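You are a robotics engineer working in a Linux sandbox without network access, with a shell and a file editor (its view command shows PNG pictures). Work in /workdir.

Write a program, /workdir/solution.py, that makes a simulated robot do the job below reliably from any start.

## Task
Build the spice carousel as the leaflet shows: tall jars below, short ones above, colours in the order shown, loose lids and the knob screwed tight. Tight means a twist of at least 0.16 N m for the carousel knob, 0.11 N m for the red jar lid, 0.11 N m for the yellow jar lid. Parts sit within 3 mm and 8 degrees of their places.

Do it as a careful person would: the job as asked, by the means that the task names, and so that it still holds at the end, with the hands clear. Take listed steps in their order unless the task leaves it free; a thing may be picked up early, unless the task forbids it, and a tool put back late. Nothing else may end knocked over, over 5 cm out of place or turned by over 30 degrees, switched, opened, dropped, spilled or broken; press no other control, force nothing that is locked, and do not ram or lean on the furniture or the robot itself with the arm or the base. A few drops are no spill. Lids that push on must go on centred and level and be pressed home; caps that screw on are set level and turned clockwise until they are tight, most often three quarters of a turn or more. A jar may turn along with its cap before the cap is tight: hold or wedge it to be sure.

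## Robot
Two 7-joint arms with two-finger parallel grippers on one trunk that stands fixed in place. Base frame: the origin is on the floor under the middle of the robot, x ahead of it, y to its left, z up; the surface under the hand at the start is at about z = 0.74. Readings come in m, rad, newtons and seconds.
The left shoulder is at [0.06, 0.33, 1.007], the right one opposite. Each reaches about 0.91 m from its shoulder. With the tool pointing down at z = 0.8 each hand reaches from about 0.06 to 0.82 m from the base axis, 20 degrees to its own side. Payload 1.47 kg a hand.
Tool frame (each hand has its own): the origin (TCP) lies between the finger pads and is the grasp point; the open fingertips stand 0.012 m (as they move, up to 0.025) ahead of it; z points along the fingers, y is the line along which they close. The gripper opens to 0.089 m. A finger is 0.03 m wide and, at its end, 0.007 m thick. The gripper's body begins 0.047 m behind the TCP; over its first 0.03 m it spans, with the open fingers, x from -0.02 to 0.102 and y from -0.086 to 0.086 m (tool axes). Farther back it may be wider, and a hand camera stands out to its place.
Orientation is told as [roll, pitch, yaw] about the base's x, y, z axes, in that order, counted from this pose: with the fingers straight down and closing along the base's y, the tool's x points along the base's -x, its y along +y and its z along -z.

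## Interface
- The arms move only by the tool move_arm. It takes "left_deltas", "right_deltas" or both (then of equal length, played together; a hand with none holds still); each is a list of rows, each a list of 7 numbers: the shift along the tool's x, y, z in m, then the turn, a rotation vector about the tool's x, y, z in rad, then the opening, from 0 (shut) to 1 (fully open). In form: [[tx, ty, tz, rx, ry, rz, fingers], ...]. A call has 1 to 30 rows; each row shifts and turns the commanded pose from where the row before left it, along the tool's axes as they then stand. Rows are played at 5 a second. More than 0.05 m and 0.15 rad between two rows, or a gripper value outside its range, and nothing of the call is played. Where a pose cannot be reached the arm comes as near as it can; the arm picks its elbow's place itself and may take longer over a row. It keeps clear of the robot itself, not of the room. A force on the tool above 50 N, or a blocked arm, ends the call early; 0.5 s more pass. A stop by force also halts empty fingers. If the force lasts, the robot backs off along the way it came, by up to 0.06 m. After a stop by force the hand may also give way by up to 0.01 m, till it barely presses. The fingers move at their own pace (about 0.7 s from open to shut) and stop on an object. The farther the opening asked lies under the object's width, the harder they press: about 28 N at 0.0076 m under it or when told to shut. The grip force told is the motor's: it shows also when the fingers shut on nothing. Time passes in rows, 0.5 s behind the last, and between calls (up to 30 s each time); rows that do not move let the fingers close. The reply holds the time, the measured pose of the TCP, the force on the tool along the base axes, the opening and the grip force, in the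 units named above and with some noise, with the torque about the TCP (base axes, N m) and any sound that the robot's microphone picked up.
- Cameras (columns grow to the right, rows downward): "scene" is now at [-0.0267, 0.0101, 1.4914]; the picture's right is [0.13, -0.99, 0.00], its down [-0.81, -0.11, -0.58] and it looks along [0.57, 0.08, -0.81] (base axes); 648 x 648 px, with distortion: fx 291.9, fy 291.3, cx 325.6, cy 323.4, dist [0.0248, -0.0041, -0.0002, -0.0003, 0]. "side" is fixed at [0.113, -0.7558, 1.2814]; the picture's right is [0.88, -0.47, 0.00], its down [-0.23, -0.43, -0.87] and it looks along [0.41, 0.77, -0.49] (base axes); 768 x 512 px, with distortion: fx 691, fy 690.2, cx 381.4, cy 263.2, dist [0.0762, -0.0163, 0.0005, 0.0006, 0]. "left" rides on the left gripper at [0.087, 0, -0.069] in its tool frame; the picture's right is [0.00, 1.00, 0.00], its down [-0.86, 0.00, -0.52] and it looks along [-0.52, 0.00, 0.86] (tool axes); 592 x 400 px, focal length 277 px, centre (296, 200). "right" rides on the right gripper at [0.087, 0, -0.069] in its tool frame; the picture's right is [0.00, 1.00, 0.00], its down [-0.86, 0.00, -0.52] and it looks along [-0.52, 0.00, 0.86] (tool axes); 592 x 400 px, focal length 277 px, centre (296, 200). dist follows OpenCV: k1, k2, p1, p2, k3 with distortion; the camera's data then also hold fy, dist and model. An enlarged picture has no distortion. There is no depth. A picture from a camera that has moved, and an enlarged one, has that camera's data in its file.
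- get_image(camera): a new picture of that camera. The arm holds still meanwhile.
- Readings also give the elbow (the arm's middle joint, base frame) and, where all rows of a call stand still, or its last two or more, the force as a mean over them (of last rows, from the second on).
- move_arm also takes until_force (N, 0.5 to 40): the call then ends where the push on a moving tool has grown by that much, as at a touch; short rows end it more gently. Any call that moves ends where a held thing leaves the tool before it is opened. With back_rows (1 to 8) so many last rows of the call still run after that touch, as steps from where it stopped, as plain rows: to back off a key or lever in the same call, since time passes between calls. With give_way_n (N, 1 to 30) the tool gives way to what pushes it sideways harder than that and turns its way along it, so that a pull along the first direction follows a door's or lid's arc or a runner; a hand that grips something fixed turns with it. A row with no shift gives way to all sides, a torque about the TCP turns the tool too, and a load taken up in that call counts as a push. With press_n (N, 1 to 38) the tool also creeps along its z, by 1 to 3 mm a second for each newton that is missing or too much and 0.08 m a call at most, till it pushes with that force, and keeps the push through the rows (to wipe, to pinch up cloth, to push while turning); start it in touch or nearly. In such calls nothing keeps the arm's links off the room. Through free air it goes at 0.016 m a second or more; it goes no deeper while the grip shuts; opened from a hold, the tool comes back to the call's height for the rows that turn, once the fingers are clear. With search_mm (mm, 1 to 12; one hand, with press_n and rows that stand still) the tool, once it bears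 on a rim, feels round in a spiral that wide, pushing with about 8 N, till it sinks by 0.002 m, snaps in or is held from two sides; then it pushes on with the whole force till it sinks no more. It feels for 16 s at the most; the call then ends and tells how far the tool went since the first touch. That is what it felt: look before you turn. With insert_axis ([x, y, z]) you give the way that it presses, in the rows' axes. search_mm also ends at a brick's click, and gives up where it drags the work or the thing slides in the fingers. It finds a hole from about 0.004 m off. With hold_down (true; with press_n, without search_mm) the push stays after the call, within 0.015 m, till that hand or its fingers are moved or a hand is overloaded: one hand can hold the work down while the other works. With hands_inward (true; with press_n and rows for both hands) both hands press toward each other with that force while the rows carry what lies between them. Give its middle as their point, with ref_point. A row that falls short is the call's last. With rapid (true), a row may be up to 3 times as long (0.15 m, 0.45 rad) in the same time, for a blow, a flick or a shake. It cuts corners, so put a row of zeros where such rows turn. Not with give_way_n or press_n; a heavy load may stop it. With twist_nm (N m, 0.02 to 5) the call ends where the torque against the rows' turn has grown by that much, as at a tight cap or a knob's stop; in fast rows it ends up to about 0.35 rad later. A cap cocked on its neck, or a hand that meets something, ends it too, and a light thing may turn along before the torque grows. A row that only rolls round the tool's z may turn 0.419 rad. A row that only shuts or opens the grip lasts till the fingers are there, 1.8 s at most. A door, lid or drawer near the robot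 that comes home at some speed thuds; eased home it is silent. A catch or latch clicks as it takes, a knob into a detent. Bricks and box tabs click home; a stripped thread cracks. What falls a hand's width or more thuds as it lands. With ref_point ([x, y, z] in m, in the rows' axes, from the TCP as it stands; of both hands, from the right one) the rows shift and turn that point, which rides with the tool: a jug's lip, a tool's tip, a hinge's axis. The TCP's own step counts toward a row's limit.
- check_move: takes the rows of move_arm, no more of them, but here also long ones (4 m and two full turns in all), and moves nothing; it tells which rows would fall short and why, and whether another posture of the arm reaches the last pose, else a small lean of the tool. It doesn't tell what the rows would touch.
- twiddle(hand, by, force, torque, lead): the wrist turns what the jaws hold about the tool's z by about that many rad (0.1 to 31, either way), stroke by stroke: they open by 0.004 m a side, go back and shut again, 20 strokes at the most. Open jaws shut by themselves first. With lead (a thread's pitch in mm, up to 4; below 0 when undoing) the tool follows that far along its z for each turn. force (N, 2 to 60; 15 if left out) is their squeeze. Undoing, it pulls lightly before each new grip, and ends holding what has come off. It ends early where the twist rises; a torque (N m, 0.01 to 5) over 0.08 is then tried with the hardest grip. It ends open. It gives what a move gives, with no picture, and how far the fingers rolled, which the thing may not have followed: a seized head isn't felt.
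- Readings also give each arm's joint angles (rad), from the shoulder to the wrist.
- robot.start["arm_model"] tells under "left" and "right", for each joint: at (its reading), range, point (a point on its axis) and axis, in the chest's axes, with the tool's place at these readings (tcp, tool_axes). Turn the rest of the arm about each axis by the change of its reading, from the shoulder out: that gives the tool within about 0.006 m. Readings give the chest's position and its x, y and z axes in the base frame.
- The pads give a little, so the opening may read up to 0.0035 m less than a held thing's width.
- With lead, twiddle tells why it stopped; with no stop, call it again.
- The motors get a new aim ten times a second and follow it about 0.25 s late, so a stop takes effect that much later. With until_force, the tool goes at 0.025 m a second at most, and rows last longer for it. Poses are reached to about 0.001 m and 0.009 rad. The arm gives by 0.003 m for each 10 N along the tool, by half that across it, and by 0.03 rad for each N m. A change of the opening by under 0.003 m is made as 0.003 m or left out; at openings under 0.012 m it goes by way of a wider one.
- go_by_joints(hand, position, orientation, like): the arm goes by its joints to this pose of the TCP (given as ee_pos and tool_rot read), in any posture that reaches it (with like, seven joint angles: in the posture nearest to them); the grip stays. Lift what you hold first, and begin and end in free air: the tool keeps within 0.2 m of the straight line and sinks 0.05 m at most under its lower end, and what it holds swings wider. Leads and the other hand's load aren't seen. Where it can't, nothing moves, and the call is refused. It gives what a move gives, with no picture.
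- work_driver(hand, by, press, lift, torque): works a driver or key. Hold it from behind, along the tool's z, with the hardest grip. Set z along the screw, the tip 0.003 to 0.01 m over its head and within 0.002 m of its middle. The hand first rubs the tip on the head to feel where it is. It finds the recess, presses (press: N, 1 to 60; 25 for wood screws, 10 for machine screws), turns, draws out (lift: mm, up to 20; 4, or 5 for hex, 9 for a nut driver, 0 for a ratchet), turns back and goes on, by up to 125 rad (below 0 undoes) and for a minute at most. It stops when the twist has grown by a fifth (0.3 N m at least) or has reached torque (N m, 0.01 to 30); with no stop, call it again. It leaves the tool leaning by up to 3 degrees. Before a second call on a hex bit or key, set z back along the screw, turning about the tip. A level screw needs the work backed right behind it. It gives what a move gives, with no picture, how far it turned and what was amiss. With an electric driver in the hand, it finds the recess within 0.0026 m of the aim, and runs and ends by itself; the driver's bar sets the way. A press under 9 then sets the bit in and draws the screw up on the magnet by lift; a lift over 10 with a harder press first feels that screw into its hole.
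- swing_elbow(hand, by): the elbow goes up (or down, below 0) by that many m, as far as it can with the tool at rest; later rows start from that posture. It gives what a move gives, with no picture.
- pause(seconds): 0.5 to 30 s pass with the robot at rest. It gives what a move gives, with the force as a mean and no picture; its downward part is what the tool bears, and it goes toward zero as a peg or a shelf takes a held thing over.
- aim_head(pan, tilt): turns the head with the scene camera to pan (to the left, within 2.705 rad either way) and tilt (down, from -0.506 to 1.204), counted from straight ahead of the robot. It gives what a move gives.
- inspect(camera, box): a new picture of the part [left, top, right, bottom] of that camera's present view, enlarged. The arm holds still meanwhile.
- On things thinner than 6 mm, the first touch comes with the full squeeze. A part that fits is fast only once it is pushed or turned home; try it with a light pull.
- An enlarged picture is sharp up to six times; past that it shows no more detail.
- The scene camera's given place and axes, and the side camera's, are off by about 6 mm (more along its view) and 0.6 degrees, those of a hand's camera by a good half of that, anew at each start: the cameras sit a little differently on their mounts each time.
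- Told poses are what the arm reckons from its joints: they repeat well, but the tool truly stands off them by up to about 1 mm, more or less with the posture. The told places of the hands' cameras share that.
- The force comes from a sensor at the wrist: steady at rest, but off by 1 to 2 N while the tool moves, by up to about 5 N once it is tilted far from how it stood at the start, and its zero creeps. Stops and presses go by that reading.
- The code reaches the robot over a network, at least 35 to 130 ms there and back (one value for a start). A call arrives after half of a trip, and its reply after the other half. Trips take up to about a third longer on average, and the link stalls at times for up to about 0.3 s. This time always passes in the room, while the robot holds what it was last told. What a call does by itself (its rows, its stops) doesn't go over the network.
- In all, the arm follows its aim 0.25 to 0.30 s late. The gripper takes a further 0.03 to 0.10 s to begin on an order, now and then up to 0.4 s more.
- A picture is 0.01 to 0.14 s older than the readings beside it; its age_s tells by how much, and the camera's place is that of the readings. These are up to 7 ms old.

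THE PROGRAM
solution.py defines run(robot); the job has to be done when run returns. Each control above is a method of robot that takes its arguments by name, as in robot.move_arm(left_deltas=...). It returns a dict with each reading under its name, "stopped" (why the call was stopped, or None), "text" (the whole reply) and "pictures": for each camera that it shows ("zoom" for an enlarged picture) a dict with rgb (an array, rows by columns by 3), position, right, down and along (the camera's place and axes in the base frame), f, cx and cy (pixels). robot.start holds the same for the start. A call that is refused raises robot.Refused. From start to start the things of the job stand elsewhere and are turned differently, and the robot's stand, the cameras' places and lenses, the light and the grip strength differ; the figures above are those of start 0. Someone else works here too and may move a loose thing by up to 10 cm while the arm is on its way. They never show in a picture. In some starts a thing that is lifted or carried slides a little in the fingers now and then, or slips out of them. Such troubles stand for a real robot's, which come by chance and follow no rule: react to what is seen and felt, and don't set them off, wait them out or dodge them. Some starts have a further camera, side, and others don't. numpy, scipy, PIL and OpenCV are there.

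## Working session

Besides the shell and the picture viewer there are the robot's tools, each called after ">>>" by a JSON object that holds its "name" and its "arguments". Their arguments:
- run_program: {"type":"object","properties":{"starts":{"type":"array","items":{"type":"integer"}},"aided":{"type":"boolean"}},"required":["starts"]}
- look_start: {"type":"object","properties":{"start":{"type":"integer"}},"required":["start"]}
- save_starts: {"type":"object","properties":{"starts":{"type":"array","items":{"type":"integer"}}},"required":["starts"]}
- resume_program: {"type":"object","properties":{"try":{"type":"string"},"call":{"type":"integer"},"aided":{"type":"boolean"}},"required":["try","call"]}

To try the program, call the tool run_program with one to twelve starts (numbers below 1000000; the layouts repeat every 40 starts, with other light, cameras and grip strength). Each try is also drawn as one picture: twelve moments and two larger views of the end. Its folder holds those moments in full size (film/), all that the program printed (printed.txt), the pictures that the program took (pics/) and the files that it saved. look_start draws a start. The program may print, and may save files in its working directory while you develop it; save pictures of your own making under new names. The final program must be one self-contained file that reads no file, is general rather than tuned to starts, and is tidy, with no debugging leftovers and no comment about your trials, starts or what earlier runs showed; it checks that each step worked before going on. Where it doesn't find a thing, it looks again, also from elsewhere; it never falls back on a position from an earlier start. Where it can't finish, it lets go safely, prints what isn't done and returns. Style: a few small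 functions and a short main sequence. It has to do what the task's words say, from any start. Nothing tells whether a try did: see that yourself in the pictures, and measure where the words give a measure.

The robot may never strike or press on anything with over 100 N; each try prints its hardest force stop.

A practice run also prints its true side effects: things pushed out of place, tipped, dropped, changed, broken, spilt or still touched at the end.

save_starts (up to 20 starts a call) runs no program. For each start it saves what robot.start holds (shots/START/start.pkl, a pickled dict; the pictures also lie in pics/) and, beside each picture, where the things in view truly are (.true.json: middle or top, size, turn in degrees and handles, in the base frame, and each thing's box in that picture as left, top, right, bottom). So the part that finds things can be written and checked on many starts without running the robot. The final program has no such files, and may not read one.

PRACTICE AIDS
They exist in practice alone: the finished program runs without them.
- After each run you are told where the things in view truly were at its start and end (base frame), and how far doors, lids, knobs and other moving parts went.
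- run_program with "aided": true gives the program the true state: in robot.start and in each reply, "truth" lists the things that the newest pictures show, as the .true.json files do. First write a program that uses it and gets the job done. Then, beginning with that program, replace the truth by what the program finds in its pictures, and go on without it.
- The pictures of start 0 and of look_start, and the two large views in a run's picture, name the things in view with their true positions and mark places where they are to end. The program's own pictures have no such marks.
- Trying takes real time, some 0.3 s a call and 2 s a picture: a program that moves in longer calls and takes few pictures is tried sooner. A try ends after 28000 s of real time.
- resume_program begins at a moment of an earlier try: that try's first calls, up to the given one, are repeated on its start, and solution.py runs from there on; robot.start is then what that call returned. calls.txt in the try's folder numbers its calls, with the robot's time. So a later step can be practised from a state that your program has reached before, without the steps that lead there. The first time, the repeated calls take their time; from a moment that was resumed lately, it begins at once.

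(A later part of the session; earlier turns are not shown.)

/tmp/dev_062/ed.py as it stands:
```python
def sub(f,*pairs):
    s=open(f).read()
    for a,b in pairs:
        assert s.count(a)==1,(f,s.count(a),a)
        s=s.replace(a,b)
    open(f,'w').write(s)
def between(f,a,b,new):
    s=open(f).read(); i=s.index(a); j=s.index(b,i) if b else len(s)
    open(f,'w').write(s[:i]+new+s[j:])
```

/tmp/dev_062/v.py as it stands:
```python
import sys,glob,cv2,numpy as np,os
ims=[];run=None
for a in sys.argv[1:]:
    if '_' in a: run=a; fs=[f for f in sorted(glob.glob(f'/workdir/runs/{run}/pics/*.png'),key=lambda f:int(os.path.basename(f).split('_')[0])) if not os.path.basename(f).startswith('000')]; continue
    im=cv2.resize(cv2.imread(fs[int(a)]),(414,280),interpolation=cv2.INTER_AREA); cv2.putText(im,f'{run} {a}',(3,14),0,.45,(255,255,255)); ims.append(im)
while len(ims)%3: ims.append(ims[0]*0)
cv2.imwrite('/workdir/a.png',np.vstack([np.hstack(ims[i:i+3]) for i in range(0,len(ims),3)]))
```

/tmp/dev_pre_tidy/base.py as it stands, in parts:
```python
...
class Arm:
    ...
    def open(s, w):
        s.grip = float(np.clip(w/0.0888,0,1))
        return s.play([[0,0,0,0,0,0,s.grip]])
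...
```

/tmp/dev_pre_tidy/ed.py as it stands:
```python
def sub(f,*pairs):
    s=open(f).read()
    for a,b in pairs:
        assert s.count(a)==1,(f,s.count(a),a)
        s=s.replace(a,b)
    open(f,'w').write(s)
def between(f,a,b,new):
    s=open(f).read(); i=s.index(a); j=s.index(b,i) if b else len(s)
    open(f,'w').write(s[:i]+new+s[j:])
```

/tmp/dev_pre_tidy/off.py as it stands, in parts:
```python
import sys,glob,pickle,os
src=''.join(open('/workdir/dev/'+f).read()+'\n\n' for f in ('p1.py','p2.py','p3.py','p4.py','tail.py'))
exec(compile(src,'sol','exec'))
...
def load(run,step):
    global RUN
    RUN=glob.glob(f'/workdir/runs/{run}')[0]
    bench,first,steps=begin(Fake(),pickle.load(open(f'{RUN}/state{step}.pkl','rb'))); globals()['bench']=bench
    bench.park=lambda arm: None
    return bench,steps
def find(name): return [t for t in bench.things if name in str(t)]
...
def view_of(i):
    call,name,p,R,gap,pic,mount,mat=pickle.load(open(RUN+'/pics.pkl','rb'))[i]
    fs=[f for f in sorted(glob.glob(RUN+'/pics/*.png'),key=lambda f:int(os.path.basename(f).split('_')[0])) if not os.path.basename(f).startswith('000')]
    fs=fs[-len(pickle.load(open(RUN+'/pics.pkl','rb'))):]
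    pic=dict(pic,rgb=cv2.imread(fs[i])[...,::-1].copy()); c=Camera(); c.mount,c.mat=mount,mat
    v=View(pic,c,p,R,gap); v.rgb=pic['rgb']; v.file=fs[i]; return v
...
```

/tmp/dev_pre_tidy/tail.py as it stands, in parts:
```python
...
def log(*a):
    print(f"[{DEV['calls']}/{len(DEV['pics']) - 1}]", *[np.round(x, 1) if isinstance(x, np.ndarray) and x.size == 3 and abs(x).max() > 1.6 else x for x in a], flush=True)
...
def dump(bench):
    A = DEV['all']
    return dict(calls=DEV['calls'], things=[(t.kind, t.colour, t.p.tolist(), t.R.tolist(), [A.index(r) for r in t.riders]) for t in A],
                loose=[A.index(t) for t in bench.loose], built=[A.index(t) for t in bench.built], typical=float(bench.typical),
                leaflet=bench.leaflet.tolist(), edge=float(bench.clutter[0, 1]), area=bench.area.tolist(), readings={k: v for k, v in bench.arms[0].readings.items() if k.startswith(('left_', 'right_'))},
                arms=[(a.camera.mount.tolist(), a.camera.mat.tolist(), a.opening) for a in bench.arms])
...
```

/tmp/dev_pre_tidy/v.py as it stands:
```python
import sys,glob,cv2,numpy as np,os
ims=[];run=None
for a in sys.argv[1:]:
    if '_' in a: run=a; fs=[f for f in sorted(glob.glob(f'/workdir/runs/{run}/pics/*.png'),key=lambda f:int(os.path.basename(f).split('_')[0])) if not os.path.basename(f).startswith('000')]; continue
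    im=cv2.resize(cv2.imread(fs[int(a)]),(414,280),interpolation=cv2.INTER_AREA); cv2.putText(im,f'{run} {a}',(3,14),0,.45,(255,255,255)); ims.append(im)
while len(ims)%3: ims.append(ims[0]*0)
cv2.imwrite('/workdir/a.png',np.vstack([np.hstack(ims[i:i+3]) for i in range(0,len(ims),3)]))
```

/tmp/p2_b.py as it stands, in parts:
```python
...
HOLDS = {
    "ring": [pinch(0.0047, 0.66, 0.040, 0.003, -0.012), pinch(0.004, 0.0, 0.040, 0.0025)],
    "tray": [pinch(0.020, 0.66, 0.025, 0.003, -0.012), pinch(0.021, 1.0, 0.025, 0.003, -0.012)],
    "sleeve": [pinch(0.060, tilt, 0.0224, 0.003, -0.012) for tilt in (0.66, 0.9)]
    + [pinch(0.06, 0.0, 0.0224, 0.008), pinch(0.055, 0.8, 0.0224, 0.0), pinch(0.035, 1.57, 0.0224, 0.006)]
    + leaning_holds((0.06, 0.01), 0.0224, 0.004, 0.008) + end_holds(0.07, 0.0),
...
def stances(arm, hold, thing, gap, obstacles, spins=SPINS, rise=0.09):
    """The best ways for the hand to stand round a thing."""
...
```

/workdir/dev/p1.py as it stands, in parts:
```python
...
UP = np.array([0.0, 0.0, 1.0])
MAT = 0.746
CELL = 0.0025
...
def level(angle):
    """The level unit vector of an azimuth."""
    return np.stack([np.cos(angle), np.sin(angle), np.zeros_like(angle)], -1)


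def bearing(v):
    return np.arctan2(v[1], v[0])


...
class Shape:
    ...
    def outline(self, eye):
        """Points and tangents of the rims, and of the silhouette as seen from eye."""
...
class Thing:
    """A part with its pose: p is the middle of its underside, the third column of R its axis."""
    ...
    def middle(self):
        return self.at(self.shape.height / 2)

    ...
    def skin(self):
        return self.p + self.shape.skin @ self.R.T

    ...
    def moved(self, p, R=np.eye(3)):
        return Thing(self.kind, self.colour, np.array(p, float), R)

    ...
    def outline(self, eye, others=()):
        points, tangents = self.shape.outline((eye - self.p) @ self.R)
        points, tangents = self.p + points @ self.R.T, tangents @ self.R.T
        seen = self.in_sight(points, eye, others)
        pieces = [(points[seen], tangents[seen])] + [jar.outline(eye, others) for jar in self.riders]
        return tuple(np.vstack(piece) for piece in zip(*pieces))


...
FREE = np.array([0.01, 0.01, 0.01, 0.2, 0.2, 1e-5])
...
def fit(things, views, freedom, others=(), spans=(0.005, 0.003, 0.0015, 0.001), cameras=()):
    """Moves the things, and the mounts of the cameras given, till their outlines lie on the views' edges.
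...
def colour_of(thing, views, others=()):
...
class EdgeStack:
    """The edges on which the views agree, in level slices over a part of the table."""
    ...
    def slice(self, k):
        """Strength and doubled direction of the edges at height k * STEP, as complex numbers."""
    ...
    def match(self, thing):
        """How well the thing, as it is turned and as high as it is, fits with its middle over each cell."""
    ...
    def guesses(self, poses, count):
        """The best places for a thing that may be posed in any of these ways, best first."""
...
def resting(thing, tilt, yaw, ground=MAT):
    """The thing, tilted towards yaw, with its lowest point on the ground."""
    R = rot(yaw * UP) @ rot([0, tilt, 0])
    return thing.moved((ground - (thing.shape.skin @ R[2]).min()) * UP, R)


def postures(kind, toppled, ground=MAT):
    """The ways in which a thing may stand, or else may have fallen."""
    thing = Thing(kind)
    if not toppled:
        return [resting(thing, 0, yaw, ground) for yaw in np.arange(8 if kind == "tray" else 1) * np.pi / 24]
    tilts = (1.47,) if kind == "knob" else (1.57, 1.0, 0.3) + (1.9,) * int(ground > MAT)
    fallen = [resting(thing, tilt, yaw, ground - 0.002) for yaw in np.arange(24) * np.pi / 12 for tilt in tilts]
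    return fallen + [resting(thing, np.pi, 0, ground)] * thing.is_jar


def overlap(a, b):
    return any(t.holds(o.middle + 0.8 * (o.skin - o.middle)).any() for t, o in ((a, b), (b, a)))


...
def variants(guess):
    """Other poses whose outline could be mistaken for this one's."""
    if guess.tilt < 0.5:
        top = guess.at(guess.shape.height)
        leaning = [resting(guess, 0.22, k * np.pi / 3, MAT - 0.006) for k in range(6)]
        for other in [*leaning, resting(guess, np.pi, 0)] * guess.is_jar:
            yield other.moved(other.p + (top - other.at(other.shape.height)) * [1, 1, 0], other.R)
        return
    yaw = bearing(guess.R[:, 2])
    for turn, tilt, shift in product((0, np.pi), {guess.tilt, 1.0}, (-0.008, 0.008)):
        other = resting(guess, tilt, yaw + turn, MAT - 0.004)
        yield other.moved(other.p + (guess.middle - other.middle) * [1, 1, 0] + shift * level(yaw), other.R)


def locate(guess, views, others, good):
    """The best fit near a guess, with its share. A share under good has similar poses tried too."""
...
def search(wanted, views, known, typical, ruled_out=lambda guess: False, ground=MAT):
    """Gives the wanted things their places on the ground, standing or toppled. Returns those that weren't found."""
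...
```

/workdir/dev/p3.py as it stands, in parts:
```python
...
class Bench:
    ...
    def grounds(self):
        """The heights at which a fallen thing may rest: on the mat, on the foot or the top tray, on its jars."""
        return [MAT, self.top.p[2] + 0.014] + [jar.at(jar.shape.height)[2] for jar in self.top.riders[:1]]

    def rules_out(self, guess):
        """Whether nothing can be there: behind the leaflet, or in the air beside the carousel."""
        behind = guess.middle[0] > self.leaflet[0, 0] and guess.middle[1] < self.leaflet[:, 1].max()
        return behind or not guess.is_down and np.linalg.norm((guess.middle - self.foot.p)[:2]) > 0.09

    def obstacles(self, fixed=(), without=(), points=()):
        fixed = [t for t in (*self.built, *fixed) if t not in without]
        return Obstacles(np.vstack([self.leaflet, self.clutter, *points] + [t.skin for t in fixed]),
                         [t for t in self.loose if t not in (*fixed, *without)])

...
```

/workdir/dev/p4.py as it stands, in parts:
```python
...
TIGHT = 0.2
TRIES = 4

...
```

```bash
cd /workdir/dev; cat > lying.py <<'E'
import re,glob,pickle
cases=[]
for f in sorted(glob.glob('/workdir/runs/0[3-6]*/log.txt')):
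    L=open(f).read().split('\n'); seen=set(); pic=None
    if not any(l.startswith('== 0 ') for l in L): continue
    for l in L:
        m=re.match(r'\[\d+/(\d+)\] resurvey',l)
        if m: pic=int(m[1]); seen=set()
        m=re.match(r'\[\d+/(\d+)\] take (\w+) ((?:open )?(?:tall|short|sleeve))(?: jar)? \[\s*(\S+)\s+(\S+)\s+(\S+)\s*\]',l)
        if m and pic is not None and (m[2],m[3]) not in seen:
            seen.add((m[2],m[3]))
            z=float(m[6].rstrip(']'))
            if z<0.7705 and m[3]!='sleeve' or m[3]=='sleeve' and z<0.77:
                if int(m[1])-pic<45: cases.append((f.split('/')[3],pic,m[2],m[3],float(m[4]),float(m[5]),z,int(m[1])-pic))
cases.append(('069_start179',123,'green','short',0.521,-0.063,0.768,99))
for c in cases: print(c)
pickle.dump(cases,open('lying.pkl','wb'))
E
python3 lying.py | cut -c1-90; sed -n '/^class Shape/,/^def tip_reach/p' p1.py
```

```text
('035_start24', 26, 'black', 'tall', 0.645, 0.6195, 0.7602, 25)
('037_start18', 65, 'blue', 'short', 0.6153, -0.5015, 0.7699, 34)
('037_start7', 124, 'black', 'short', 0.5395, -0.2687, 0.7668, 24)
('038_start21', 25, 'blue', 'tall', 0.4836, 0.3035, 0.7673, 21)
('038_start22', 34, 'black', 'tall', 0.4977, 0.0302, 0.7678, 15)
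('038_start26', 120, 'white', 'short', 0.9014, 0.1783, 0.7671, 14)
('038_start26', 137, 'white', 'short', 0.9009, 0.1785, 0.7679, 12)
('038_start26', 152, 'white', 'short', 0.9022, 0.1782, 0.766, 12)
('038_start37', 64, 'white', 'tall', 0.5299, 0.1361, 0.7675, 18)
('038_start37', 85, 'white', 'tall', 0.5371, 0.1255, 0.7675, 12)
('039_start29', 22, 'green', 'tall', 0.5671, 0.5004, 0.7611, 28)
('039_start4', 94, 'red', 'open short', 0.6098, -0.4768, 0.7702, 23)
('040_start43', 22, 'green', 'tall', 0.4338, 0.2184, 0.7671, 32)
('040_start45', 119, 'red', 'open short', 0.712, -0.1597, 0.7663, 19)
('043_start58', 93, 'blue', 'short', 0.6157, -0.5016, 0.7695, 20)
('043_start58', 93, 'yellow', 'short', 0.6985, -0.1838, 0.7668, 33)
('043_start59', 28, 'white', 'tall', 0.5138, 0.2233, 0.7669, 21)
('043_start69', 113, 'yellow', 'short', 0.6889, -0.2554, 0.7681, 28)
('043_start76', 25, 'yellow', 'open tall', 0.5429, 0.0884, 0.7672, 35)
('044_start107', 107, 'red', 'open short', 0.5593, -0.0209, 0.7673, 25)
('044_start109', 15, 'green', 'tall', 0.5671, 0.4998, 0.7616, 39)
('046_start113', 41, 'black', 'tall', 0.5658, 0.536, 0.7611, 14)
('046_start114', 31, 'red', 'open tall', 0.6092, 0.602, 0.7582, 23)
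('062_start127', 62, 'blue', 'tall', 0.5898, 0.3519, 0.7665, 14)
('062_start74', 42, 'red', 'open tall', 0.6097, 0.6003, 0.7582, 19)
('064_start132', 28, 'blue', 'tall', 0.6512, 0.3416, 0.7671, 22)
('064_start132', 68, 'white', 'tall', 0.5662, 0.2654, 0.7671, 14)
('064_start144', 38, 'black', 'tall', 0.6445, 0.6184, 0.7614, 25)
('065_start151', 25, 'black', 'tall', 0.5771, 0.5132, 0.7609, 32)
('068_start175', 58, 'green', 'tall', 0.6604, 0.2147, 0.7661, 17)
('068_start175', 96, 'yellow', 'open tall', 0.7803, 0.2028, 0.7662, 23)
('068_start177', 89, 'green', 'tall', 0.6138, 0.3519, 0.7673, 14)
('068_start177', 89, 'red', 'open tall', 0.702, 0.2969, 0.7665, 22)
('068_start178', 61, 'red', 'open tall', 0.8183, 0.1669, 0.7666, 23)
('068_start178', 128, 'blue', 'short', 0.6154, -0.5018, 0.77, 37)
('068_start179', 54, 'blue', 'tall', 0.6669, 0.2179, 0.7671, 17)
('068_start179', 54, 'black', 'tall', 0.7417, 0.2012, 0.7671, 27)
('068_start180', 122, 'green', 'short', 0.6988, -0.2195, 0.7669, 29)
('068_start181', 158, 'white', 'sleeve', 0.3208, -0.0982, 0.7462, 14)
('068_start181', 175, 'white', 'sleeve', 0.3212, -0.0974, 0.7463, 14)
('068_start181', 192, 'white', 'sleeve', 0.3214, -0.099, 0.7474, 14)
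('068_start184', 74, 'black', 'tall', 0.645, 0.6181, 0.7608, 24)
('069_start174', 63, 'green', 'tall', 0.6139, 0.0053, 0.7668, 19)
('069_start174', 63, 'blue', 'tall', 0.7211, 0.2022, 0.7661, 31)
('069_start174', 264, 'red', 'open short', 0.7773, -0.1029, 0.7658, 14)
('069_start175', 58, 'black', 'tall', 0.6183, 0.1717, 0.7655, 14)
('069_start176', 65, 'blue', 'tall', 0.554, 0.0624, 0.7663, 30)
('069_start177', 25, 'black', 'tall', 0.687, 0.2705, 0.7672, 16)
('069_start177', 59, 'black', 'tall', 0.6191, 0.2181, 0.7668, 14)
('069_start177', 76, 'black', 'tall', 0.6105, 0.216, 0.7675, 14)
('069_start177', 126, 'green', 'tall', 0.6137, 0.1775, 0.7676, 14)
('069_start180', 55, 'red', 'open tall', 0.5758, 0.146, 0.7662, 14)
('069_start180', 78, 'red', 'open tall', 0.5728, 0.1833, 0.7663, 14)
('069_start180', 98, 'red', 'open tall', 0.5223, 0.1745, 0.7658, 14)
('069_start182', 64, 'yellow', 'open tall', 0.566, 0.1431, 0.7669, 14)
('069_start184', 38, 'black', 'tall', 0.6453, 0.6178, 0.7604, 17)
('069_start184', 76, 'white', 'tall', 0.6968, 0.2286, 0.7675, 14)
('069_start184', 76, 'green', 'tall', 0.5789, 0.1921, 0.7672, 39)
('069_start184', 157, 'green', 'short', 0.5124, 0.0037, 0.7671, 14)
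('069_start179', 123, 'green', 'short', 0.521, -0.063, 0.768, 99)
class Shape:
    """A turned part, in mm as (radius, height): its profile, the circles on it that show, and its coloured ones."""

    def __init__(self, profile, rims, paint, pockets=()):
        self.r, self.z = np.array(profile, float).T / 1000
        self.height = self.z[-1]
        rims = [(0, *c) for c in rims] + [(POCKET_CIRCLE * level(k * np.pi / 3), *c) for c in pockets for k in range(6)]
        self.rims, self.tangents = np.hstack([self.circle(c, r / 1000, z / 1000) for c, r, z in rims])
        self.paint = np.vstack([self.circle(0, r / 1000, z / 1000)[0] for r, z in paint])
        self.walls = np.array([(np.interp(z, self.z[i:i + 2], self.r[i:i + 2]), z, dr / dz)
                               for i, (dr, dz) in enumerate(zip(np.diff(self.r), np.diff(self.z))) if abs(dr) < 2 * dz
                               for z in np.arange(self.z[i] + 0.0015, self.z[i + 1] - 0.001, 0.003)])
        steps = np.r_[0, np.cumsum(np.hypot(np.diff(self.r), np.diff(self.z)))]
        along = np.unique(np.r_[steps, np.arange(0, steps[-1], 0.009)])
        skin = [*zip(np.interp(along, steps, self.r), np.interp(along, steps, self.z)), (self.r[-1] / 2, self.height)]
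        self.skin = np.vstack([self.circle(0, r, z)[0][::2] for r, z in skin] + [self.rims[::3]])

    @staticmethod
    def circle(centre, r, z):
        a = np.linspace(0, 2 * np.pi, 12 + int(r * 900), endpoint=False)
        return np.array([centre + r * level(a) + z * UP, level(a + np.pi / 2)])

    def outline(self, eye):
        """Points and tangents of the rims, and of the silhouette as seen from eye."""
        r, z, slope = self.walls.T
        cosine = (r + slope * (eye[2] - z)) / max(np.hypot(*eye[:2]), 1e-6)
        r, z, slope, cosine = (np.tile(v[abs(cosine) < 1], 2)[:, None] for v in (r, z, slope, cosine))
        out = level(bearing(eye) + np.arccos(cosine[:, 0]) * np.repeat([1, -1], len(r) // 2))
        return np.vstack([self.rims, r * out + z * UP]), np.vstack([self.tangents, unit(slope * out + UP)])


def jar_shape(height, label, lidded):
    rims = [(21, z) for z in (0.5, *label)]
    band = [(21.2, z) for z in np.linspace(label[0] + 2, label[1] - 2, 4)]
    if lidded:
        return Shape([(21, 0), (21, height - 12), (21.5, height - 12), (21.5, height + 2)],
                     rims + [(21.5, height - 11.5), (21.5, height + 1.6)], band + [(12, height + 2.2), (21.7, height - 5)])
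    return Shape([(21, 0), (21, height - 14), (18, height - 12), (18, height)],
                 rims + [(21, height - 14), (18, height - 12), (18, height), (15.8, height)], band)


SHAPES = {
    "foot": Shape([(75, 0), (75, 12), (20, 18), (4, 18), (4, 169), (3.1, 171)], [(75, 0), (75, 12), (3.5, 171)], [(50, 16)]),
    "tray": Shape([(85, 0), (85, 5), (12.5, 5), (12.5, 30)], [(85, 0), (85, 5), (12.5, 30), (4.2, 30)], [(25, 5.2)],
                  pockets=[(22.3, 14), (25.5, 14)]),
    "ring": Shape([(20, 0), (20, 8)], [(20, 8), (20, 0), (4.2, 7.5)], [(10, 8.2), (15, 8.2)]),
    "sleeve": Shape([(11.2, 0), (11.2, 70)], [(11.2, 70), (11.2, 0), (4.3, 69), (4.3, 1)], [(11.4, 35), (8, 70.2)]),
    "knob": Shape([(12, 0), (12, 15), (8.5, 36), (16.5, 41), (16.5, 54), (11, 60)],
                  [(12, 0), (16.5, 41), (16.5, 54), (11, 60)], [(12.2, 8), (16.7, 47), (6, 60.2)]),
    "lid": Shape([(21.5, 0), (21.5, 14)], [(21.5, 0), (21.5, 13.6)], [(8, 14.2), (15, 14.2), (21.7, 7)]),
    "tall": jar_shape(82, (16.5, 52.5), True), "open tall": jar_shape(82, (16.5, 52.5), False),
    "short": jar_shape(52, (11, 34), True), "open short": jar_shape(52, (11, 34), False),
}


class Thing:
    """A part with its pose: p is the middle of its underside, the third column of R its axis."""

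    def __init__(self, kind, colour=None, p=None, R=np.eye(3)):
        self.kind, self.colour, self.p, self.R = kind, colour, p, R
        self.riders, self.turned, self.was_missed = [], 0.0, False

    def __str__(self):
        return f"{self.colour} {self.kind}" + " jar" * self.is_jar

    @property
    def is_jar(self):
        return self.kind.endswith(("tall", "short"))

    @property
    def shape(self):
        return SHAPES[self.kind]

    def at(self, height):
        return self.p + height * self.R[:, 2]

    @property
    def middle(self):
        return self.at(self.shape.height / 2)

    @property
    def skin(self):
        return self.p + self.shape.skin @ self.R.T

    @property
    def tilt(self):
        return np.arccos(np.clip(self.R[2, 2], -1, 1))

    @property
    def is_down(self):
        return self.skin[:, 2].min() < MAT + 0.015

    def moved(self, p, R=np.eye(3)):
        return Thing(self.kind, self.colour, np.array(p, float), R)

    def place(self, p, R):
        """Gives the part a new pose; what rides on it goes along."""
        for rider in self.riders:
            rider.place(p + R @ self.R.T @ (rider.p - self.p), R @ self.R.T @ rider.R)
        self.p, self.R = p, R

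    def holds(self, points, margin=0.0):
        """Which points lie in the part, grown by margin."""
        q, s = (points - self.p) @ self.R, self.shape
        return np.hypot(q[..., 0], q[..., 1]) < np.interp(q[..., 2], s.z, s.r, -1, -1) + margin

    def in_sight(self, points, eye, others=()):
        """Which of these points on the part are not hidden from eye by the part itself or by others."""
        rays = points[:, None] + unit(eye - points)[:, None] * np.r_[0.001, 0.003:0.15:0.005][:, None]
        hidden = self.holds(rays, -0.0003).any(1)
        for other in others:
            gap = np.linalg.norm(rays[:, ::4] - other.middle, axis=2).min(initial=1)
            if other is not self and gap < other.shape.r.max() + other.shape.height / 2 + 0.01:
                hidden |= other.holds(rays[:, 1:], 0.0015).any(1)
        return ~hidden

    def outline(self, eye, others=()):
        points, tangents = self.shape.outline((eye - self.p) @ self.R)
        points, tangents = self.p + points @ self.R.T, tangents @ self.R.T
        seen = self.in_sight(points, eye, others)
        pieces = [(points[seen], tangents[seen])] + [jar.outline(eye, others) for jar in self.riders]
        return tuple(np.vstack(piece) for piece in zip(*pieces))


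def tip_reach(gap):
```

```bash
cd /workdir/dev; sed -n 1,20p p1.py; cat > d5.py <<'E'
import time
exec(open('off.py').read())
def log(*a): pass
cases=[c for c in pickle.load(open('lying.pkl','rb')) if 0.765<c[6]<0.7685 and c[5]>-0.45]
cases=list({(c[0],c[2],c[3]):c for c in cases[::-1]}.values())
WIDE=1.0
def match(self, thing):
    points, tangents = thing.outline(thing.middle + 0.4 * UP)
    if thing.tilt>1.2:
        along=abs(tangents @ thing.R[:, 2]) > 0.7
        points=points+np.outer(along*((points-thing.middle)@thing.R[:,1])*(WIDE-1),thing.R[:,1])
    cells = np.rint((points - thing.middle)[:, :2] / CELL).astype(int) + 48
    sides = 2 * (abs(tangents @ thing.R[:, 2]) > 0.7) + ((points - thing.middle) @ thing.R[:, 1] > 0)
    total = np.zeros((4, *self.size, 2), np.float32)
    for (i, j), z, (x, y, _), side in zip(cells, points[:, 2], tangents, sides):
        part = self.slice(round(z / self.STEP))[i:i + self.size[0], j:j + self.size[1]]
        total[side] += cv2.multiply(part, (y * y - x * x, -2 * x * y, 0, 0))
    scores = [np.maximum(total[k, ..., 0] + total[k, ..., 1], 0) / np.sum(sides == k) for k in set(sides)]
    return np.mean(np.sqrt(scores), 0) ** 2
EdgeStack.match=match
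OPTS=[(1.0,-0.002),(1.0,0.0),(1.07,-0.002),(1.07,0),(1.14,0),(1.14,-0.002)]
print(OPTS)
for c in cases:
    run,pic,col,kind,x,y,z,_=c
    RUN='/workdir/runs/'+run
    try: views=[view_of(i) for i in range(pic+1,pic+13)]
    except Exception as e: print(c,e); continue
    TABLE=(x-0.06,x+0.06,y-0.06,y+0.06)
    stack=EdgeStack(views); out=[]
    for WIDE,dz in OPTS:
        T=Thing(kind); poses=[resting(T,tilt,yaw,MAT+dz) for yaw in np.arange(24)*np.pi/12 for tilt in (1.57,)]+[resting(T,tilt,yaw,MAT-0.002) for yaw in np.arange(24)*np.pi/12 for tilt in (1.0,0.3)]
        gs=list(stack.guesses(poses,12))
        good=[(n,g) for n,g in enumerate(gs) if g.tilt>1.5 and np.linalg.norm(g.middle[:2]-[x,y])<0.012]
        out.append(f'{good[0][0]:2d}/{np.linalg.norm(good[0][1].middle[:2]-[x,y])*1000:4.1f}' if good else '   -   ')
    print(f'{run:14s}{col:7s}{kind:11s}',' | '.join(out),flush=True)
E
timeout 560 python3 d5.py
```

```text
"""Builds the spice carousel. Lengths are in metres, angles in radians, places in the base frame."""
from collections import Counter, namedtuple
from contextlib import suppress
from copy import copy
from itertools import islice, product

import cv2
import numpy as np
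from scipy.spatial.distance import cdist
from scipy.spatial.transform import Rotation

UP = np.array([0.0, 0.0, 1.0])
MAT = 0.746
CELL = 0.0025
TABLE = (0.30, 1.00, -0.62, 0.74)
POCKET_CIRCLE = 0.058
COLOURS = ("red", "yellow", "green", "blue", "black", "white")      # anticlockwise from above
HUES = {"red": 0.0, "wood": 0.8, "yellow": 1.55, "green": 2.4, "blue": -2.05}


[(1.0, -0.002), (1.0, 0.0), (1.07, -0.002), (1.07, 0), (1.14, 0), (1.14, -0.002)]
069_start179  green  short        1/ 7.5 |  1/ 7.5 |  0/ 0.0 |  0/ 0.0 |  0/ 0.0 |  0/ 0.0
069_start184  green  short        0/ 0.0 |  0/ 0.0 |  0/ 0.0 |  0/ 0.0 |  0/ 0.0 |  0/ 0.0
069_start184  green  tall         0/ 0.0 |  0/ 0.0 |  0/ 0.0 |  0/ 0.0 |  0/ 0.0 |  0/ 0.0
069_start184  white  tall         0/ 2.5 |  0/ 5.6 |  0/ 2.5 |  0/ 5.6 |  0/ 0.0 |  0/ 2.5
069_start182  yellow open tall    0/ 0.0 |  0/ 0.0 |  0/ 0.0 |  0/ 0.0 |  0/ 2.5 |  0/ 2.5
069_start180  red    open tall    0/ 0.0 |  0/ 0.0 |  0/ 0.0 |  0/ 0.0 |  0/ 0.0 |  0/ 2.5
069_start177  green  tall         0/ 0.0 |  0/ 0.0 |  0/ 0.0 |  0/ 0.0 |  0/ 0.0 |  0/ 0.0
069_start177  black  tall         0/ 0.0 |  0/ 0.0 |  0/ 0.0 |  0/ 0.0 |  0/ 3.5 |  0/ 0.0
069_start176  blue   tall         0/ 0.0 |  0/ 0.0 |  0/ 0.0 |  0/ 0.0 |  1/ 0.0 |  1/ 0.0
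069_start175  black  tall         0/ 0.0 |  2/ 3.5 |  0/ 0.0 |  2/ 7.1 |  1/ 7.1 |  0/ 0.0
069_start174  red    open short   0/10.3 |  0/ 9.0 |  1/10.3 |    -    |  0/ 0.0 |  0/ 3.5
069_start174  blue   tall         0/ 0.0 |  0/ 0.0 |  0/ 0.0 |  0/ 0.0 |  0/ 0.0 |  0/ 0.0
069_start174  green  tall         0/ 2.5 |  0/ 2.5 |  0/ 2.5 |  0/ 2.5 |  0/ 2.5 |  0/ 2.5
068_start180  green  short        0/ 0.0 |  0/ 0.0 |  0/ 0.0 |  0/ 0.0 |  0/ 0.0 |  0/ 0.0
068_start179  black  tall         0/ 0.0 |  0/ 0.0 |  0/ 0.0 |  0/ 0.0 |  0/ 0.0 |  0/ 0.0
068_start179  blue   tall         0/ 0.0 |  0/ 0.0 |  0/ 0.0 |  0/ 0.0 |  0/ 2.5 |  0/ 2.5
068_start178  red    open tall    0/ 0.0 |  0/ 0.0 |  0/ 0.0 |  0/ 0.0 |  0/ 0.0 |  0/ 0.0
068_start177  red    open tall    0/ 0.0 |  0/ 0.0 |  0/ 0.0 |  0/ 0.0 |  0/ 0.0 |  0/ 0.0
068_start177  green  tall         0/ 0.0 |  0/ 0.0 |  0/ 0.0 |  0/ 0.0 |  0/ 2.5 |  0/ 2.5
068_start175  yellow open tall    0/ 0.0 |  0/ 0.0 |  0/ 0.0 |  0/ 0.0 |  0/ 2.5 |  0/ 0.0
068_start175  green  tall         0/ 0.0 |  0/ 0.0 |  0/ 0.0 |  0/ 0.0 |  0/ 0.0 |  0/ 0.0
064_start132  white  tall         0/ 0.0 |  0/ 0.0 |  0/ 0.0 |  0/ 0.0 |  0/ 0.0 |  0/ 0.0
064_start132  blue   tall         0/ 2.5 |  0/ 2.5 |  0/ 2.5 |  0/ 2.5 |  0/ 0.0 |  0/ 0.0
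062_start127  blue   tall         0/ 0.0 |  0/ 0.0 |  0/ 0.0 |  0/ 0.0 |  0/ 0.0 |  0/ 0.0
044_start107  red    open short   0/ 0.0 |  0/ 0.0 |  0/ 0.0 |  0/ 0.0 |  0/ 0.0 |  0/ 0.0
043_start76   yellow open tall    0/ 0.0 |  0/ 0.0 |  0/ 0.0 |  0/ 0.0 |  0/ 0.0 |  0/ 0.0
043_start69   yellow short        0/ 0.0 |  0/ 2.5 |  0/ 0.0 |  0/ 2.5 |  0/ 2.5 |  0/ 3.5
043_start59   white  tall         0/ 0.0 |  0/ 0.0 |  0/ 0.0 |  0/ 0.0 |  0/ 0.0 |  0/ 0.0
043_start58   yellow short        0/ 0.0 |  0/ 0.0 |  0/ 0.0 |  0/ 0.0 |  0/ 0.0 |  0/ 0.0
040_start45   red    open short   0/ 0.0 |  0/ 0.0 |  0/ 0.0 |  0/ 0.0 |  0/ 0.0 |  0/ 0.0
040_start43   green  tall         0/ 0.0 |  0/ 0.0 |  0/ 0.0 |  0/ 0.0 |  0/ 2.5 |  0/ 3.5
038_start37   white  tall         0/ 2.5 |  0/ 2.5 |  0/ 0.0 |  0/ 0.0 |  0/ 2.5 |  0/ 2.5
038_start26   white  short        1/ 2.5 |    -    |  1/ 0.0 |  1/ 0.0 |  1/ 2.5 |  1/ 2.5
038_start22   black  tall         1/ 0.0 |  0/ 0.0 |  1/ 0.0 |  1/ 0.0 |  1/ 0.0 |  1/ 0.0
038_start21   blue   tall         0/ 0.0 |  0/ 0.0 |  0/ 0.0 |  0/ 0.0 |  0/ 0.0 |  0/ 0.0
037_start7    black  short        0/ 0.0 |  0/ 0.0 |  0/ 0.0 |  0/ 0.0 |  0/ 2.5 |  0/ 2.5
```

```bash
cd /workdir/dev; mkdir -p keep_c; cp p?.py keep_c/; python3 - <<'E'
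exec(open('ed.py').read())
sub('p1.py',
("""        cells = np.rint((points - thing.middle)[:, :2] / CELL).astype(int) + 48
        sides = 2 * (abs(tangents @ thing.R[:, 2]) > 0.7) + ((points - thing.middle) @ thing.R[:, 1] > 0)
""","""        lengthwise, across = abs(tangents @ thing.R[:, 2]) > 0.7, (points - thing.middle) @ thing.R[:, 1]
        if thing.is_jar and thing.tilt > 1.2:                 # seen aslant, a lying jar covers more than its width
            points = points + np.outer(0.12 * across * lengthwise, thing.R[:, 1])
        cells = np.rint((points - thing.middle)[:, :2] / CELL).astype(int) + 48
        sides = 2 * lengthwise + (across > 0)
"""),
("""    for turn, tilt, shift in product((0, np.pi), {guess.tilt, 1.0}, (-0.008, 0.008)):
        other = resting(guess, tilt, yaw + turn, MAT - 0.004)
        yield other.moved(other.p + (guess.middle - other.middle) * [1, 1, 0] + shift * level(yaw), other.R)
""","""    for turn, tilt, side in product((0, np.pi), {guess.tilt, 1.0}, np.arange(4) * np.pi / 2):
        other = resting(guess, tilt, yaw + turn, MAT - 0.004)
        yield other.moved(other.p + (guess.middle - other.middle) * [1, 1, 0] + 0.008 * level(yaw + side), other.R)
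"""))
sub('p4.py',("TRIES = 4","TRIES = 6"))
E
cat > d4.py <<'E'
import time
exec(open('off.py').read())
def log(*a): pass
bench,steps=load('069_start179',99)
thing,=find('green short')
known=[t for t in bench.things if t is not thing]
for hi in (136,148):
  views=[view_of(i) for i in range(124,hi)]; t=time.time()
  print(search([thing],views,known,bench.typical,bench.rules_out),thing.middle,thing.R[:,2],thing.share/bench.typical,time.time()-t)
E
python3 d4.py; grep -n "DROP black" -A30 ../runs/069_start182/log.txt | cut -c1-150 | head -24;  python3 v.py 069_start182 102 103 104 105 110 111
```

```text
[] [ 0.5212 -0.0628  0.7673] [0.9979 0.0645 0.0112] 1.014668811102921 14.988719701766968
[] [ 0.5213 -0.0627  0.7673] [0.9981 0.058  0.019 ] 1.0115740381858416 27.531067848205566
87:[427/97] DROP black tall jar r 0.074 h 0.156
88-Trouble: dropped on purpose
89-[433/97] resurvey
90-[457/109]    refit wood tray 0.65 [0.1 0. ] 0.0 [0.573 0.01  0.772] [0.031 0.01 ] -1.774
91-[465/111]    refit wood tray 0.83 [-0.6 -0.9] -0.6 [0.5725 0.0092 0.772 ] [0.06  0.027] -1.745
92-[465/111]    shows? yellow open tall jar 0.34 yellow
93-[465/111]    confirm black tall jar 0.3 [-1.2  2.   1.5] 0.043 white
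94-[465/111]    confirm yellow open tall jar 0.34 [-0.3948  1.2327  0.5792] 0.051 wood
95-[491/123]    confirm yellow open tall jar 0.35 [-0.1849  1.2046 -0.9589] 0.047 wood
96-[519/135]    confirm yellow open tall jar 0.33 [-0.0023  0.902  -0.7044] 0.05 wood
97-Trouble: can't find the yellow open tall jar
98-[527/135] resurvey
99-[551/147]    refit wood tray 0.96 [0.6 1.1] 0.9 [0.5731 0.0102 0.772 ] [0.051 0.02 ] -1.743
100-[562/149]    refit wood tray 0.91 [-0.5 -0.7] -1.0 [0.5725 0.0095 0.772 ] [0.06 0.02] -1.744
101-[562/149]    confirm yellow open tall jar 0.34 [-0.8039  1.4068  1.2408] 0.049 yellow
102-[588/161]    confirm yellow open tall jar 0.34 [-0.1981  1.2604  0.1791] 0.046 wood
103-[616/173]    confirm yellow open tall jar 0.33 [0.0572 1.0016 0.0139] 0.046 wood
104-Trouble: can't find the yellow open tall jar
105-[624/173] resurvey
106-[648/185]    refit wood tray 0.96 [0.5 0.7] 1.0 [0.573  0.0102 0.772 ] [0.053 0.017] -1.741
107-[659/187]    refit wood tray 0.95 [-0.4 -0.7] -0.5 [0.5726 0.0095 0.772 ] [0.058 0.018] -1.742
108-[659/187]    confirm yellow open tall jar 0.33 [-0.5004  1.3043  1.4639] 0.053 wood
109-[685/199]    confirm yellow open tall jar 0.33 [-0.2848  1.3111 -0.8857] 0.048 wood
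110-[713/211]    confirm yellow open tall jar 0.32 [-0.1022  0.9933 -0.3552] 0.047 wood
```

View /workdir/a.png

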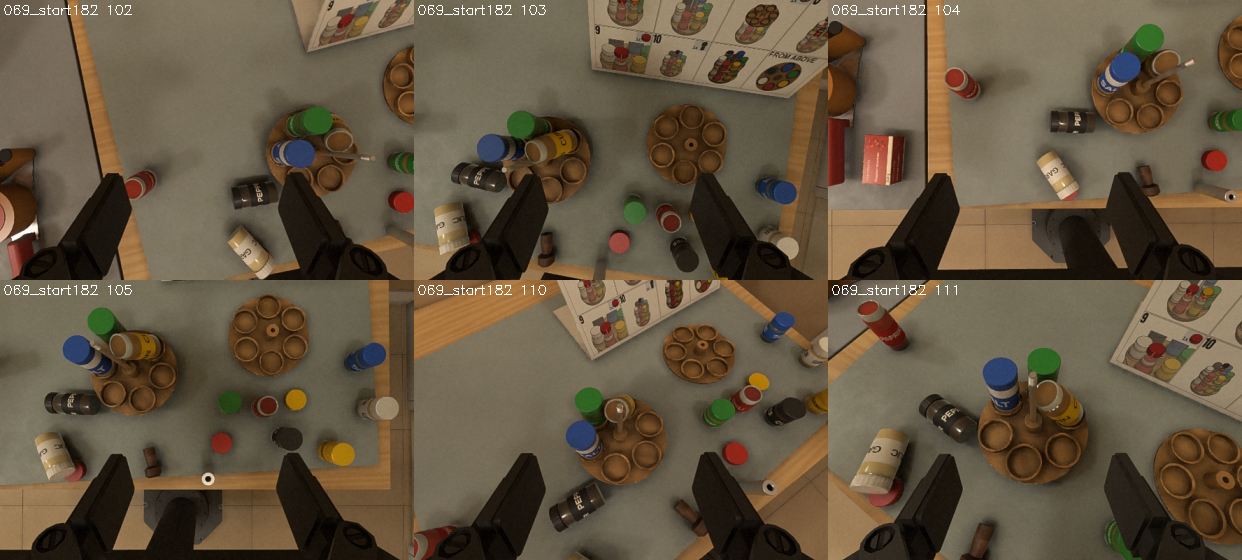

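```bash
cd /workdir/dev; cat > d4.py <<'E'
import time
exec(open('off.py').read())
def log(*a): pass
bench,steps=load('069_start182',99)
thing,=find('yellow open tall')
print(thing.middle,bench.grounds,thing in bench.loose,[str(t) for t in bench.built])
known=[t for t in bench.things if t is not thing]
views=[view_of(i) for i in range(98,112)]
stack=EdgeStack(views)
for n,g in enumerate(stack.guesses(postures('open tall',True,bench.grounds[1]),300)):
    if np.linalg.norm(g.middle[:2]-[0.606,-0.011])<0.025:
        s,f=locate(g,views,known,0.9*bench.typical)
        print(n,g.middle,round(g.tilt,2),round(bearing(g.R[:,2]),2),'taken',[str(t) for t in known if overlap(g,t)],bench.rules_out(g),colour_of(g,views,known),'->',round(s/bench.typical,2),f.middle,round(f.tilt,2),colour_of(f,views,known),[str(t) for t in known if overlap(f,t)])
res=[]
for tilt in (0.2,0.35,0.5):
  for yaw in np.arange(8)*np.pi/4:
    g=resting(thing,tilt,yaw); g=g.moved(g.p+[0.606,-0.011,0.822]-g.middle,g.R)
    s=fit([g],views,FREE,known,(0.007,0.004,0.002,0.001))[0]; res.append((round(s/bench.typical,2),g.middle,round(g.tilt,2),round(bearing(g.R[:,2]),2),colour_of(g,views,known),g.skin[:,2].min()))
for r in sorted(res,key=lambda r:-r[0])[:3]: print(r)
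E
python3 d4.py
```

```text
[ 0.6196 -0.0269  0.8162] [0.746, np.float64(0.7860015422097836), np.float64(0.8573124939495145)] True ['wood foot', 'white ring', 'wood tray', 'green tall jar', 'blue tall jar']
4 [0.59   0.0075 0.827 ] 3.14 0.0 taken ['wood foot', 'wood tray'] False wood -> 0.44 [0.5922 0.0067 0.8254] 3.13 wood ['wood foot', 'wood tray']
46 [ 0.6075 -0.0075  0.8143] 1.9 -1.31 taken ['green tall jar'] False wood -> 0.51 [ 0.6079 -0.0059  0.8135] 2.02 wood ['wood tray', 'green tall jar']
54 [ 0.605  -0.0225  0.8238] 1.0 1.83 taken [] False yellow -> 0.52 [ 0.6051 -0.0183  0.823 ] 0.81 yellow ['wood tray']
(np.float64(0.95), array([ 0.6061, -0.0106,  0.8221]), np.float64(0.55), np.float64(2.25), 'yellow', np.float64(0.7762633248265927))
(np.float64(0.57), array([ 0.6069, -0.0108,  0.8206]), np.float64(0.43), np.float64(2.37), 'yellow', np.float64(0.774595274849514))
(np.float64(0.53), array([ 0.6068, -0.0109,  0.8188]), np.float64(0.35), np.float64(3.04), 'yellow', np.float64(0.7730644133415077))
```

```bash
cd /workdir/dev; cat > d4.py <<'E'
import time
exec(open('off.py').read())
def log(*a): pass
bench,steps=load('069_start182',99)
thing,=find('yellow open tall')
known=[t for t in bench.things if t is not thing]
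views=[view_of(i) for i in range(98,112)]
def postures(kind, toppled, ground=MAT):
    thing = Thing(kind)
    if not toppled:
        return [resting(thing, 0, yaw, ground) for yaw in np.arange(8 if kind == "tray" else 1) * np.pi / 24]
    tilts = (1.47,) if kind == "knob" else (1.57, 1.0, 0.3) + (0.6, 1.9) * int(ground > MAT)
    fallen = [resting(thing, tilt, yaw, ground - 0.002) for yaw in np.arange(24) * np.pi / 12 for tilt in tilts]
    return fallen + [resting(thing, np.pi, 0, ground)] * thing.is_jar
for ground in (bench.grounds[1],bench.grounds[1]-0.008):
  t=time.time()
  m=search([thing],views,known,bench.typical,bench.rules_out,ground)
  print(m,thing.middle,thing.R[:,2],getattr(thing,'share',0)/bench.typical,time.time()-t)
  if not m:
    s=[(round(min([x.cost for x in stances(arm,h,thing,h.width+0.013,bench.obstacles(fixed=[thing]))],default=99),2),i,arm.name) for i,h in enumerate(HOLDS[thing.kind]) for arm in bench.arms]
    print('   ',sorted(s)[:3])
E
python3 d4.py
```

```text
[] [ 0.606  -0.0107  0.8224] [-0.3278  0.4134  0.8495] 0.9415728445851052 10.871966123580933
    [(99, 0, 'left'), (99, 0, 'right'), (99, 1, 'left')]
[] [ 0.6061 -0.0105  0.8222] [-0.3303  0.4077  0.8513] 0.9517362567291805 9.309391736984253
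    [(99, 0, 'left'), (99, 0, 'right'), (99, 1, 'left')]
```

```bash
cd /workdir/dev; python3 - <<'E'
exec(open('ed.py').read())
sub('p1.py',("(1.9,) * int(ground > MAT)","(0.6, 1.9) * int(ground > MAT)"))
E
timeout 570 python3 d3.py 173 174 176 179 182 181 147
```

```text
173 0.746 ('found', array([ 0.652 , -0.1329,  0.7736]), np.float64(3.13), np.float64(0.95)) 18.1
    [(np.float64(0.02), 14, 'left'), (np.float64(0.05), 14, 'right'), (np.float64(0.13), 12, 'right')]
174 0.746 missing 9.3
174 0.76 ('found', array([0.7948, 0.1388, 0.7674]), np.float64(0.02), np.float64(1.11)) 0.4
    [(np.float64(0.63), 0, 'left'), (99, 0, 'right'), (99, 1, 'left')]
176 0.746 missing 24.0
176 0.886 ('found', array([ 0.5948, -0.1017,  0.9116]), np.float64(0.06), np.float64(0.9)) 0.7
    [(np.float64(0.01), 0, 'right'), (np.float64(0.01), 1, 'right'), (np.float64(0.01), 2, 'right')]
179 0.746 missing 8.8
179 0.786 missing 7.8
179 0.859 ('found', array([0.7152, 0.0625, 0.9001]), np.float64(0.05), np.float64(1.02)) 0.8
    [(np.float64(0.04), 0, 'left'), (np.float64(0.04), 1, 'left'), (np.float64(0.04), 3, 'left')]
182 0.746 missing 7.2
182 0.786 missing 7.4
182 0.859 missing 8.6
181 0.746 missing 10.5
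181 0.786 missing 5.4
181 0.861 missing 5.7
147 0.746 missing 18.5
147 0.886 missing 6.2
147 0.929 missing 6.8
```

```bash
cd /workdir; grep -n "DROP red open short" -A22 runs/069_start174/log.txt | cut -c1-150; grep -n -B6 -A3 "falls short" runs/069_start176/log.txt runs/069_start184/log.txt -h | cut -c1-220; grep -n -B6 -A8 "closed to 0.0000" runs/069_start179/log.txt | cut -c1-200
```

```text
277:[1218/188] DROP red open short jar r 0.058 h 0.218
278-   ! 1219 right ['heard: thud']
279-Trouble: dropped on purpose
280-[1225/188] resurvey
281-[1249/200]    refit wood tray 0.9 [ 0.6 -0. ] -0.6 [0.8022 0.0995 0.872 ] [ 0.006 -0.004] -2.353
282-[1260/202]    refit wood tray 0.8 [ 0.3 -0. ] -0.1 [0.8024 0.0995 0.872 ] [0.008 0.005] -2.356
283-[1260/202]    confirm red open short jar 0.48 [-2.7  0.5  6. ] 0.03 white
284-[1286/214]    confirm red open short jar 0.4 [-1.3  0.3  1.7] 0.04 black
285-[1314/226]    confirm red open short jar 0.51 [  -0.9    0.2 -218.2] 0.0 wood
286-Trouble: can't find the red open short jar
287-[1322/226] resurvey
288-[1346/238]    refit wood tray 0.92 [-0.4 -0.1] -0.8 [0.802  0.0994 0.872 ] [ 0.007 -0.003] -2.353
289-[1357/240]    refit wood tray 0.92 [0.2 0.5] -0.6 [0.8022 0.0999 0.872 ] [0.01  0.003] -2.356
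290-[1357/240]    confirm red open short jar 0.46 [-2.4 -0.7  3.7] 0.024 black
291-[1383/252]    confirm red open short jar 0.43 [-1.4 -0.   1.8] 0.035 black
292-[1411/264]    confirm red open short jar 0.43 [-1.4 -0.   1.8] 0.035 black
293-Trouble: can't find the red open short jar
294-[1419/264] resurvey
295-[1443/276]    refit wood tray 0.93 [-0.1 -0.4] -0.8 [0.8021 0.0996 0.872 ] [ 0.006 -0.004] -2.352
296-[1454/278]    refit wood tray 0.84 [ 0.4 -0.1] -0.4 [0.8025 0.0995 0.872 ] [0.003 0.008] -2.358
297-[1454/278]    confirm red open short jar 0.48 [-1.9  0.3  6.8] 0.056 black
298-[1454/278] costs red inf
299-[1454/278] set aside red open short jar [ 0.7773 -0.1029  0.7658] -> [ 0.56  -0.02   0.767] 1.6
9-[65/27] take white ring [ 0.5051 -0.0078  0.75  ] right hold 0 head 0.52 0.26 cost 0.0 0.53
10-[82/29]    in hand 1.01 [-0.2  0.2 -0.8] 0.0395
11-   ! 83 right ['(row 5: joint 7 at its end (1 is at the shoulder); short by 0.019 m and 0.0 rad)']
12-   ! 84 right ['(row 1: joint 7 at its end (1 is at the shoulder); short by 0.015 m and 0.017 rad)']
13-   ! 85 right ['(row 1: joint 7 at its end (1 is at the shoulder); short by 0.013 m and 0.017 rad)']
14-   ! 86 right ['(row 1: joint 7 at its end (1 is at the shoulder); short by 0.012 m and 0.017 rad)']
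15:Trouble: the right arm falls short
16-[94/29] resurvey
17-[118/41]    refit wood foot 0.96 [-0.6  0.3] -0.0 [0.6915 0.0008 0.746 ] [0. 0.] -0.0
18-[123/42]    refit wood foot 1.24 [-0.5  0.1] -0.0 [0.6911 0.0008 0.746 ] [0. 0.] -0.0
--
189-[826/135] take wood tray [ 0.6402 -0.2653  0.761 ] right hold 0 head 0.24 0.52 cost 0.0 0.0
190-[842/137]    in hand 1.17 [ 0.   0.3 -0.7] 0.0249
191-   ! 843 right ['(row 3: the arm is stretched; short by 0.012 m and 0.0 rad)']
192-   ! 844 right ['(row 1: the arm is stretched; short by 0.031 m and 0.0 rad)']
193-   ! 845 right ['(row 1: the arm is stretched; short by 0.029 m and 0.0 rad)']
194-   ! 846 right ['(row 1: the arm is stretched; short by 0.026 m and 0.0 rad)']
195:Trouble: the right arm falls short
196-[854/137] resurvey
197-[878/149]    refit wood tray 0.75 [-0.3  0.1] 0.0 [0.692  0.0005 0.772 ] [-0.002  0.014] -3.103
198-[889/151]    refit wood tray 0.72 [ 0.2 -0. ] -1.4 [0.6923 0.0005 0.772 ] [-0.005  0.014] -3.107
--
3-[31/14] take white ring [0.594  0.2316 0.75  ] left hold 0 head 0.0 -0.52 cost 0.0 0.53
4-[47/16]    in hand 0.89 [-0.1 -0.  -2.6] 0.0369
5-   ! 48 left ['(row 5: the arm is stretched; short by 0.023 m and 0.0 rad)']
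6-   ! 49 left ['(row 1: the arm is stretched; short by 0.021 m and 0.0 rad)']
7-   ! 50 left ['(row 1: the arm is stretched; short by 0.018 m and 0.0 rad)']
8-   ! 51 left ['(row 1: the arm is stretched; short by 0.018 m and 0.0 rad)']
9:Trouble: the left arm falls short
10-[59/16] resurvey
11-[83/28]    refit wood foot 0.88 [-1.  -0.2] 0.0 [0.7354 0.1114 0.746 ] [-0.  0.] -0.0
12-[88/29]    refit wood foot 1.2 [-0.4  0.2] -0.0 [0.735  0.1116 0.746 ] [-0.  0.] -0.0
5-[51/16]    lowered False [ 0.0394 -0.3628 -0.6985] [ 3.8 -2.5  1.5]
6-[55/17]    refit white ring 1.0 [-0.6 -0.6] 0.2 [0.7446 0.0111 0.764 ] [-0.003  0.001] -0.264
7-== 1 lower tray call 55 clock 103.5 real 188
8-== 2 lower tray call 55 clock 103.5 real 189
9-[60/18]    refit wood foot 1.03 [-0.6 -0.2] -0.0 [0.7446 0.0115 0.746 ] [ 0. -0.] 0.0
10-[60/18] take wood tray [0.752  0.2972 0.761 ] left hold 0 head 0.19 -0.26 cost 0.0 0.45
11:Trouble: the left hand closed to 0.0000 m, not on something 0.0250 m wide
12-[77/19] resurvey
13-[101/31]    refit wood foot 0.9 [ 0.4 -0.5] 0.0 [0.7451 0.011  0.746 ] [ 0. -0.] 0.0
14-[101/31]    confirm wood tray 0.22 [2.3 0.1 0. ] 0.0 white
15-[106/32]    refit wood foot 1.03 [-0.3  0.4] -0.0 [0.7448 0.0114 0.746 ] [ 0. -0.] 0.0
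16-[106/32] take wood tray [0.8225 0.2767 0.761 ] left hold 0 head 0.2 -0.26 cost 0.0 0.45
17-[125/34]    in hand 0.59 [-0.7  0.1 -0.2] 0.0231
18-[130/34]    lowered False [ 0.0011 -0.3353 -0.1995] [ 2.4 -0.2  1.9]
19-[134/35]    refit wood tray 0.93 [-0.5  0.5] -0.6 [0.7443 0.0118 0.772 ] [-0.006  0.008] 0.628
```

```bash
cd /workdir/dev; sed "s#'/workdir/dev/'+f#('/workdir/dev/keep_c/' if f!='tail.py' else '/workdir/dev/')+f#" off.py > off_c.py; sed 's/off.py/off_c.py/' d3.py > d3c.py; timeout 500 python3 d3c.py 182 147; tail -12 ../runs/068_start182/log.txt | cut -c1-140;  python3 v.py 068_start182 57 58 65 064_start147 166 174 175
```

```text
182 0.746 missing 7.0
182 0.786 missing 5.8
182 0.859 missing 6.3
147 0.746 missing 14.0
147 0.886 ('found', array([0.7445, 0.007 , 0.9086]), np.float64(1.9), np.float64(0.71)) 5.1
    [(np.float64(0.94), 5, 'left'), (np.float64(1.2), 6, 'left'), (np.float64(1.21), 13, 'left')]
[448/116]    confirm green tall jar 0.38 [   0.4   -4.9 -210.1] 0.0 wood
[476/128]    confirm green tall jar 0.37 [   0.4   -4.9 -210.1] 0.0 wood
Trouble: can't find the green tall jar
[484/128] resurvey
[508/140]    refit wood tray 0.87 [0.4 1.1] 0.3 [ 0.6431 -0.0202  0.772 ] [-0.032  0.016] -2.792
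[519/142]    refit wood tray 0.84 [-0.3 -0.9] -0.2 [ 0.6428 -0.0211  0.772 ] [-0.033  0.024] -2.794
[519/142]    shows? blue tall jar 0.63 blue
[519/142]    confirm green tall jar 0.42 [  -0.5   -3.5 -210.1] 0.0 yellow
[545/154]    confirm green tall jar 0.41 [  -0.1   -3.4 -210.1] 0.0 wood
[573/166]    confirm green tall jar 0.4 [  -0.5   -3.3 -210.1] 0.0 wood
Trouble: can't find the green tall jar
FAILED 8 tall jars troubles 5 resurveys 4
```

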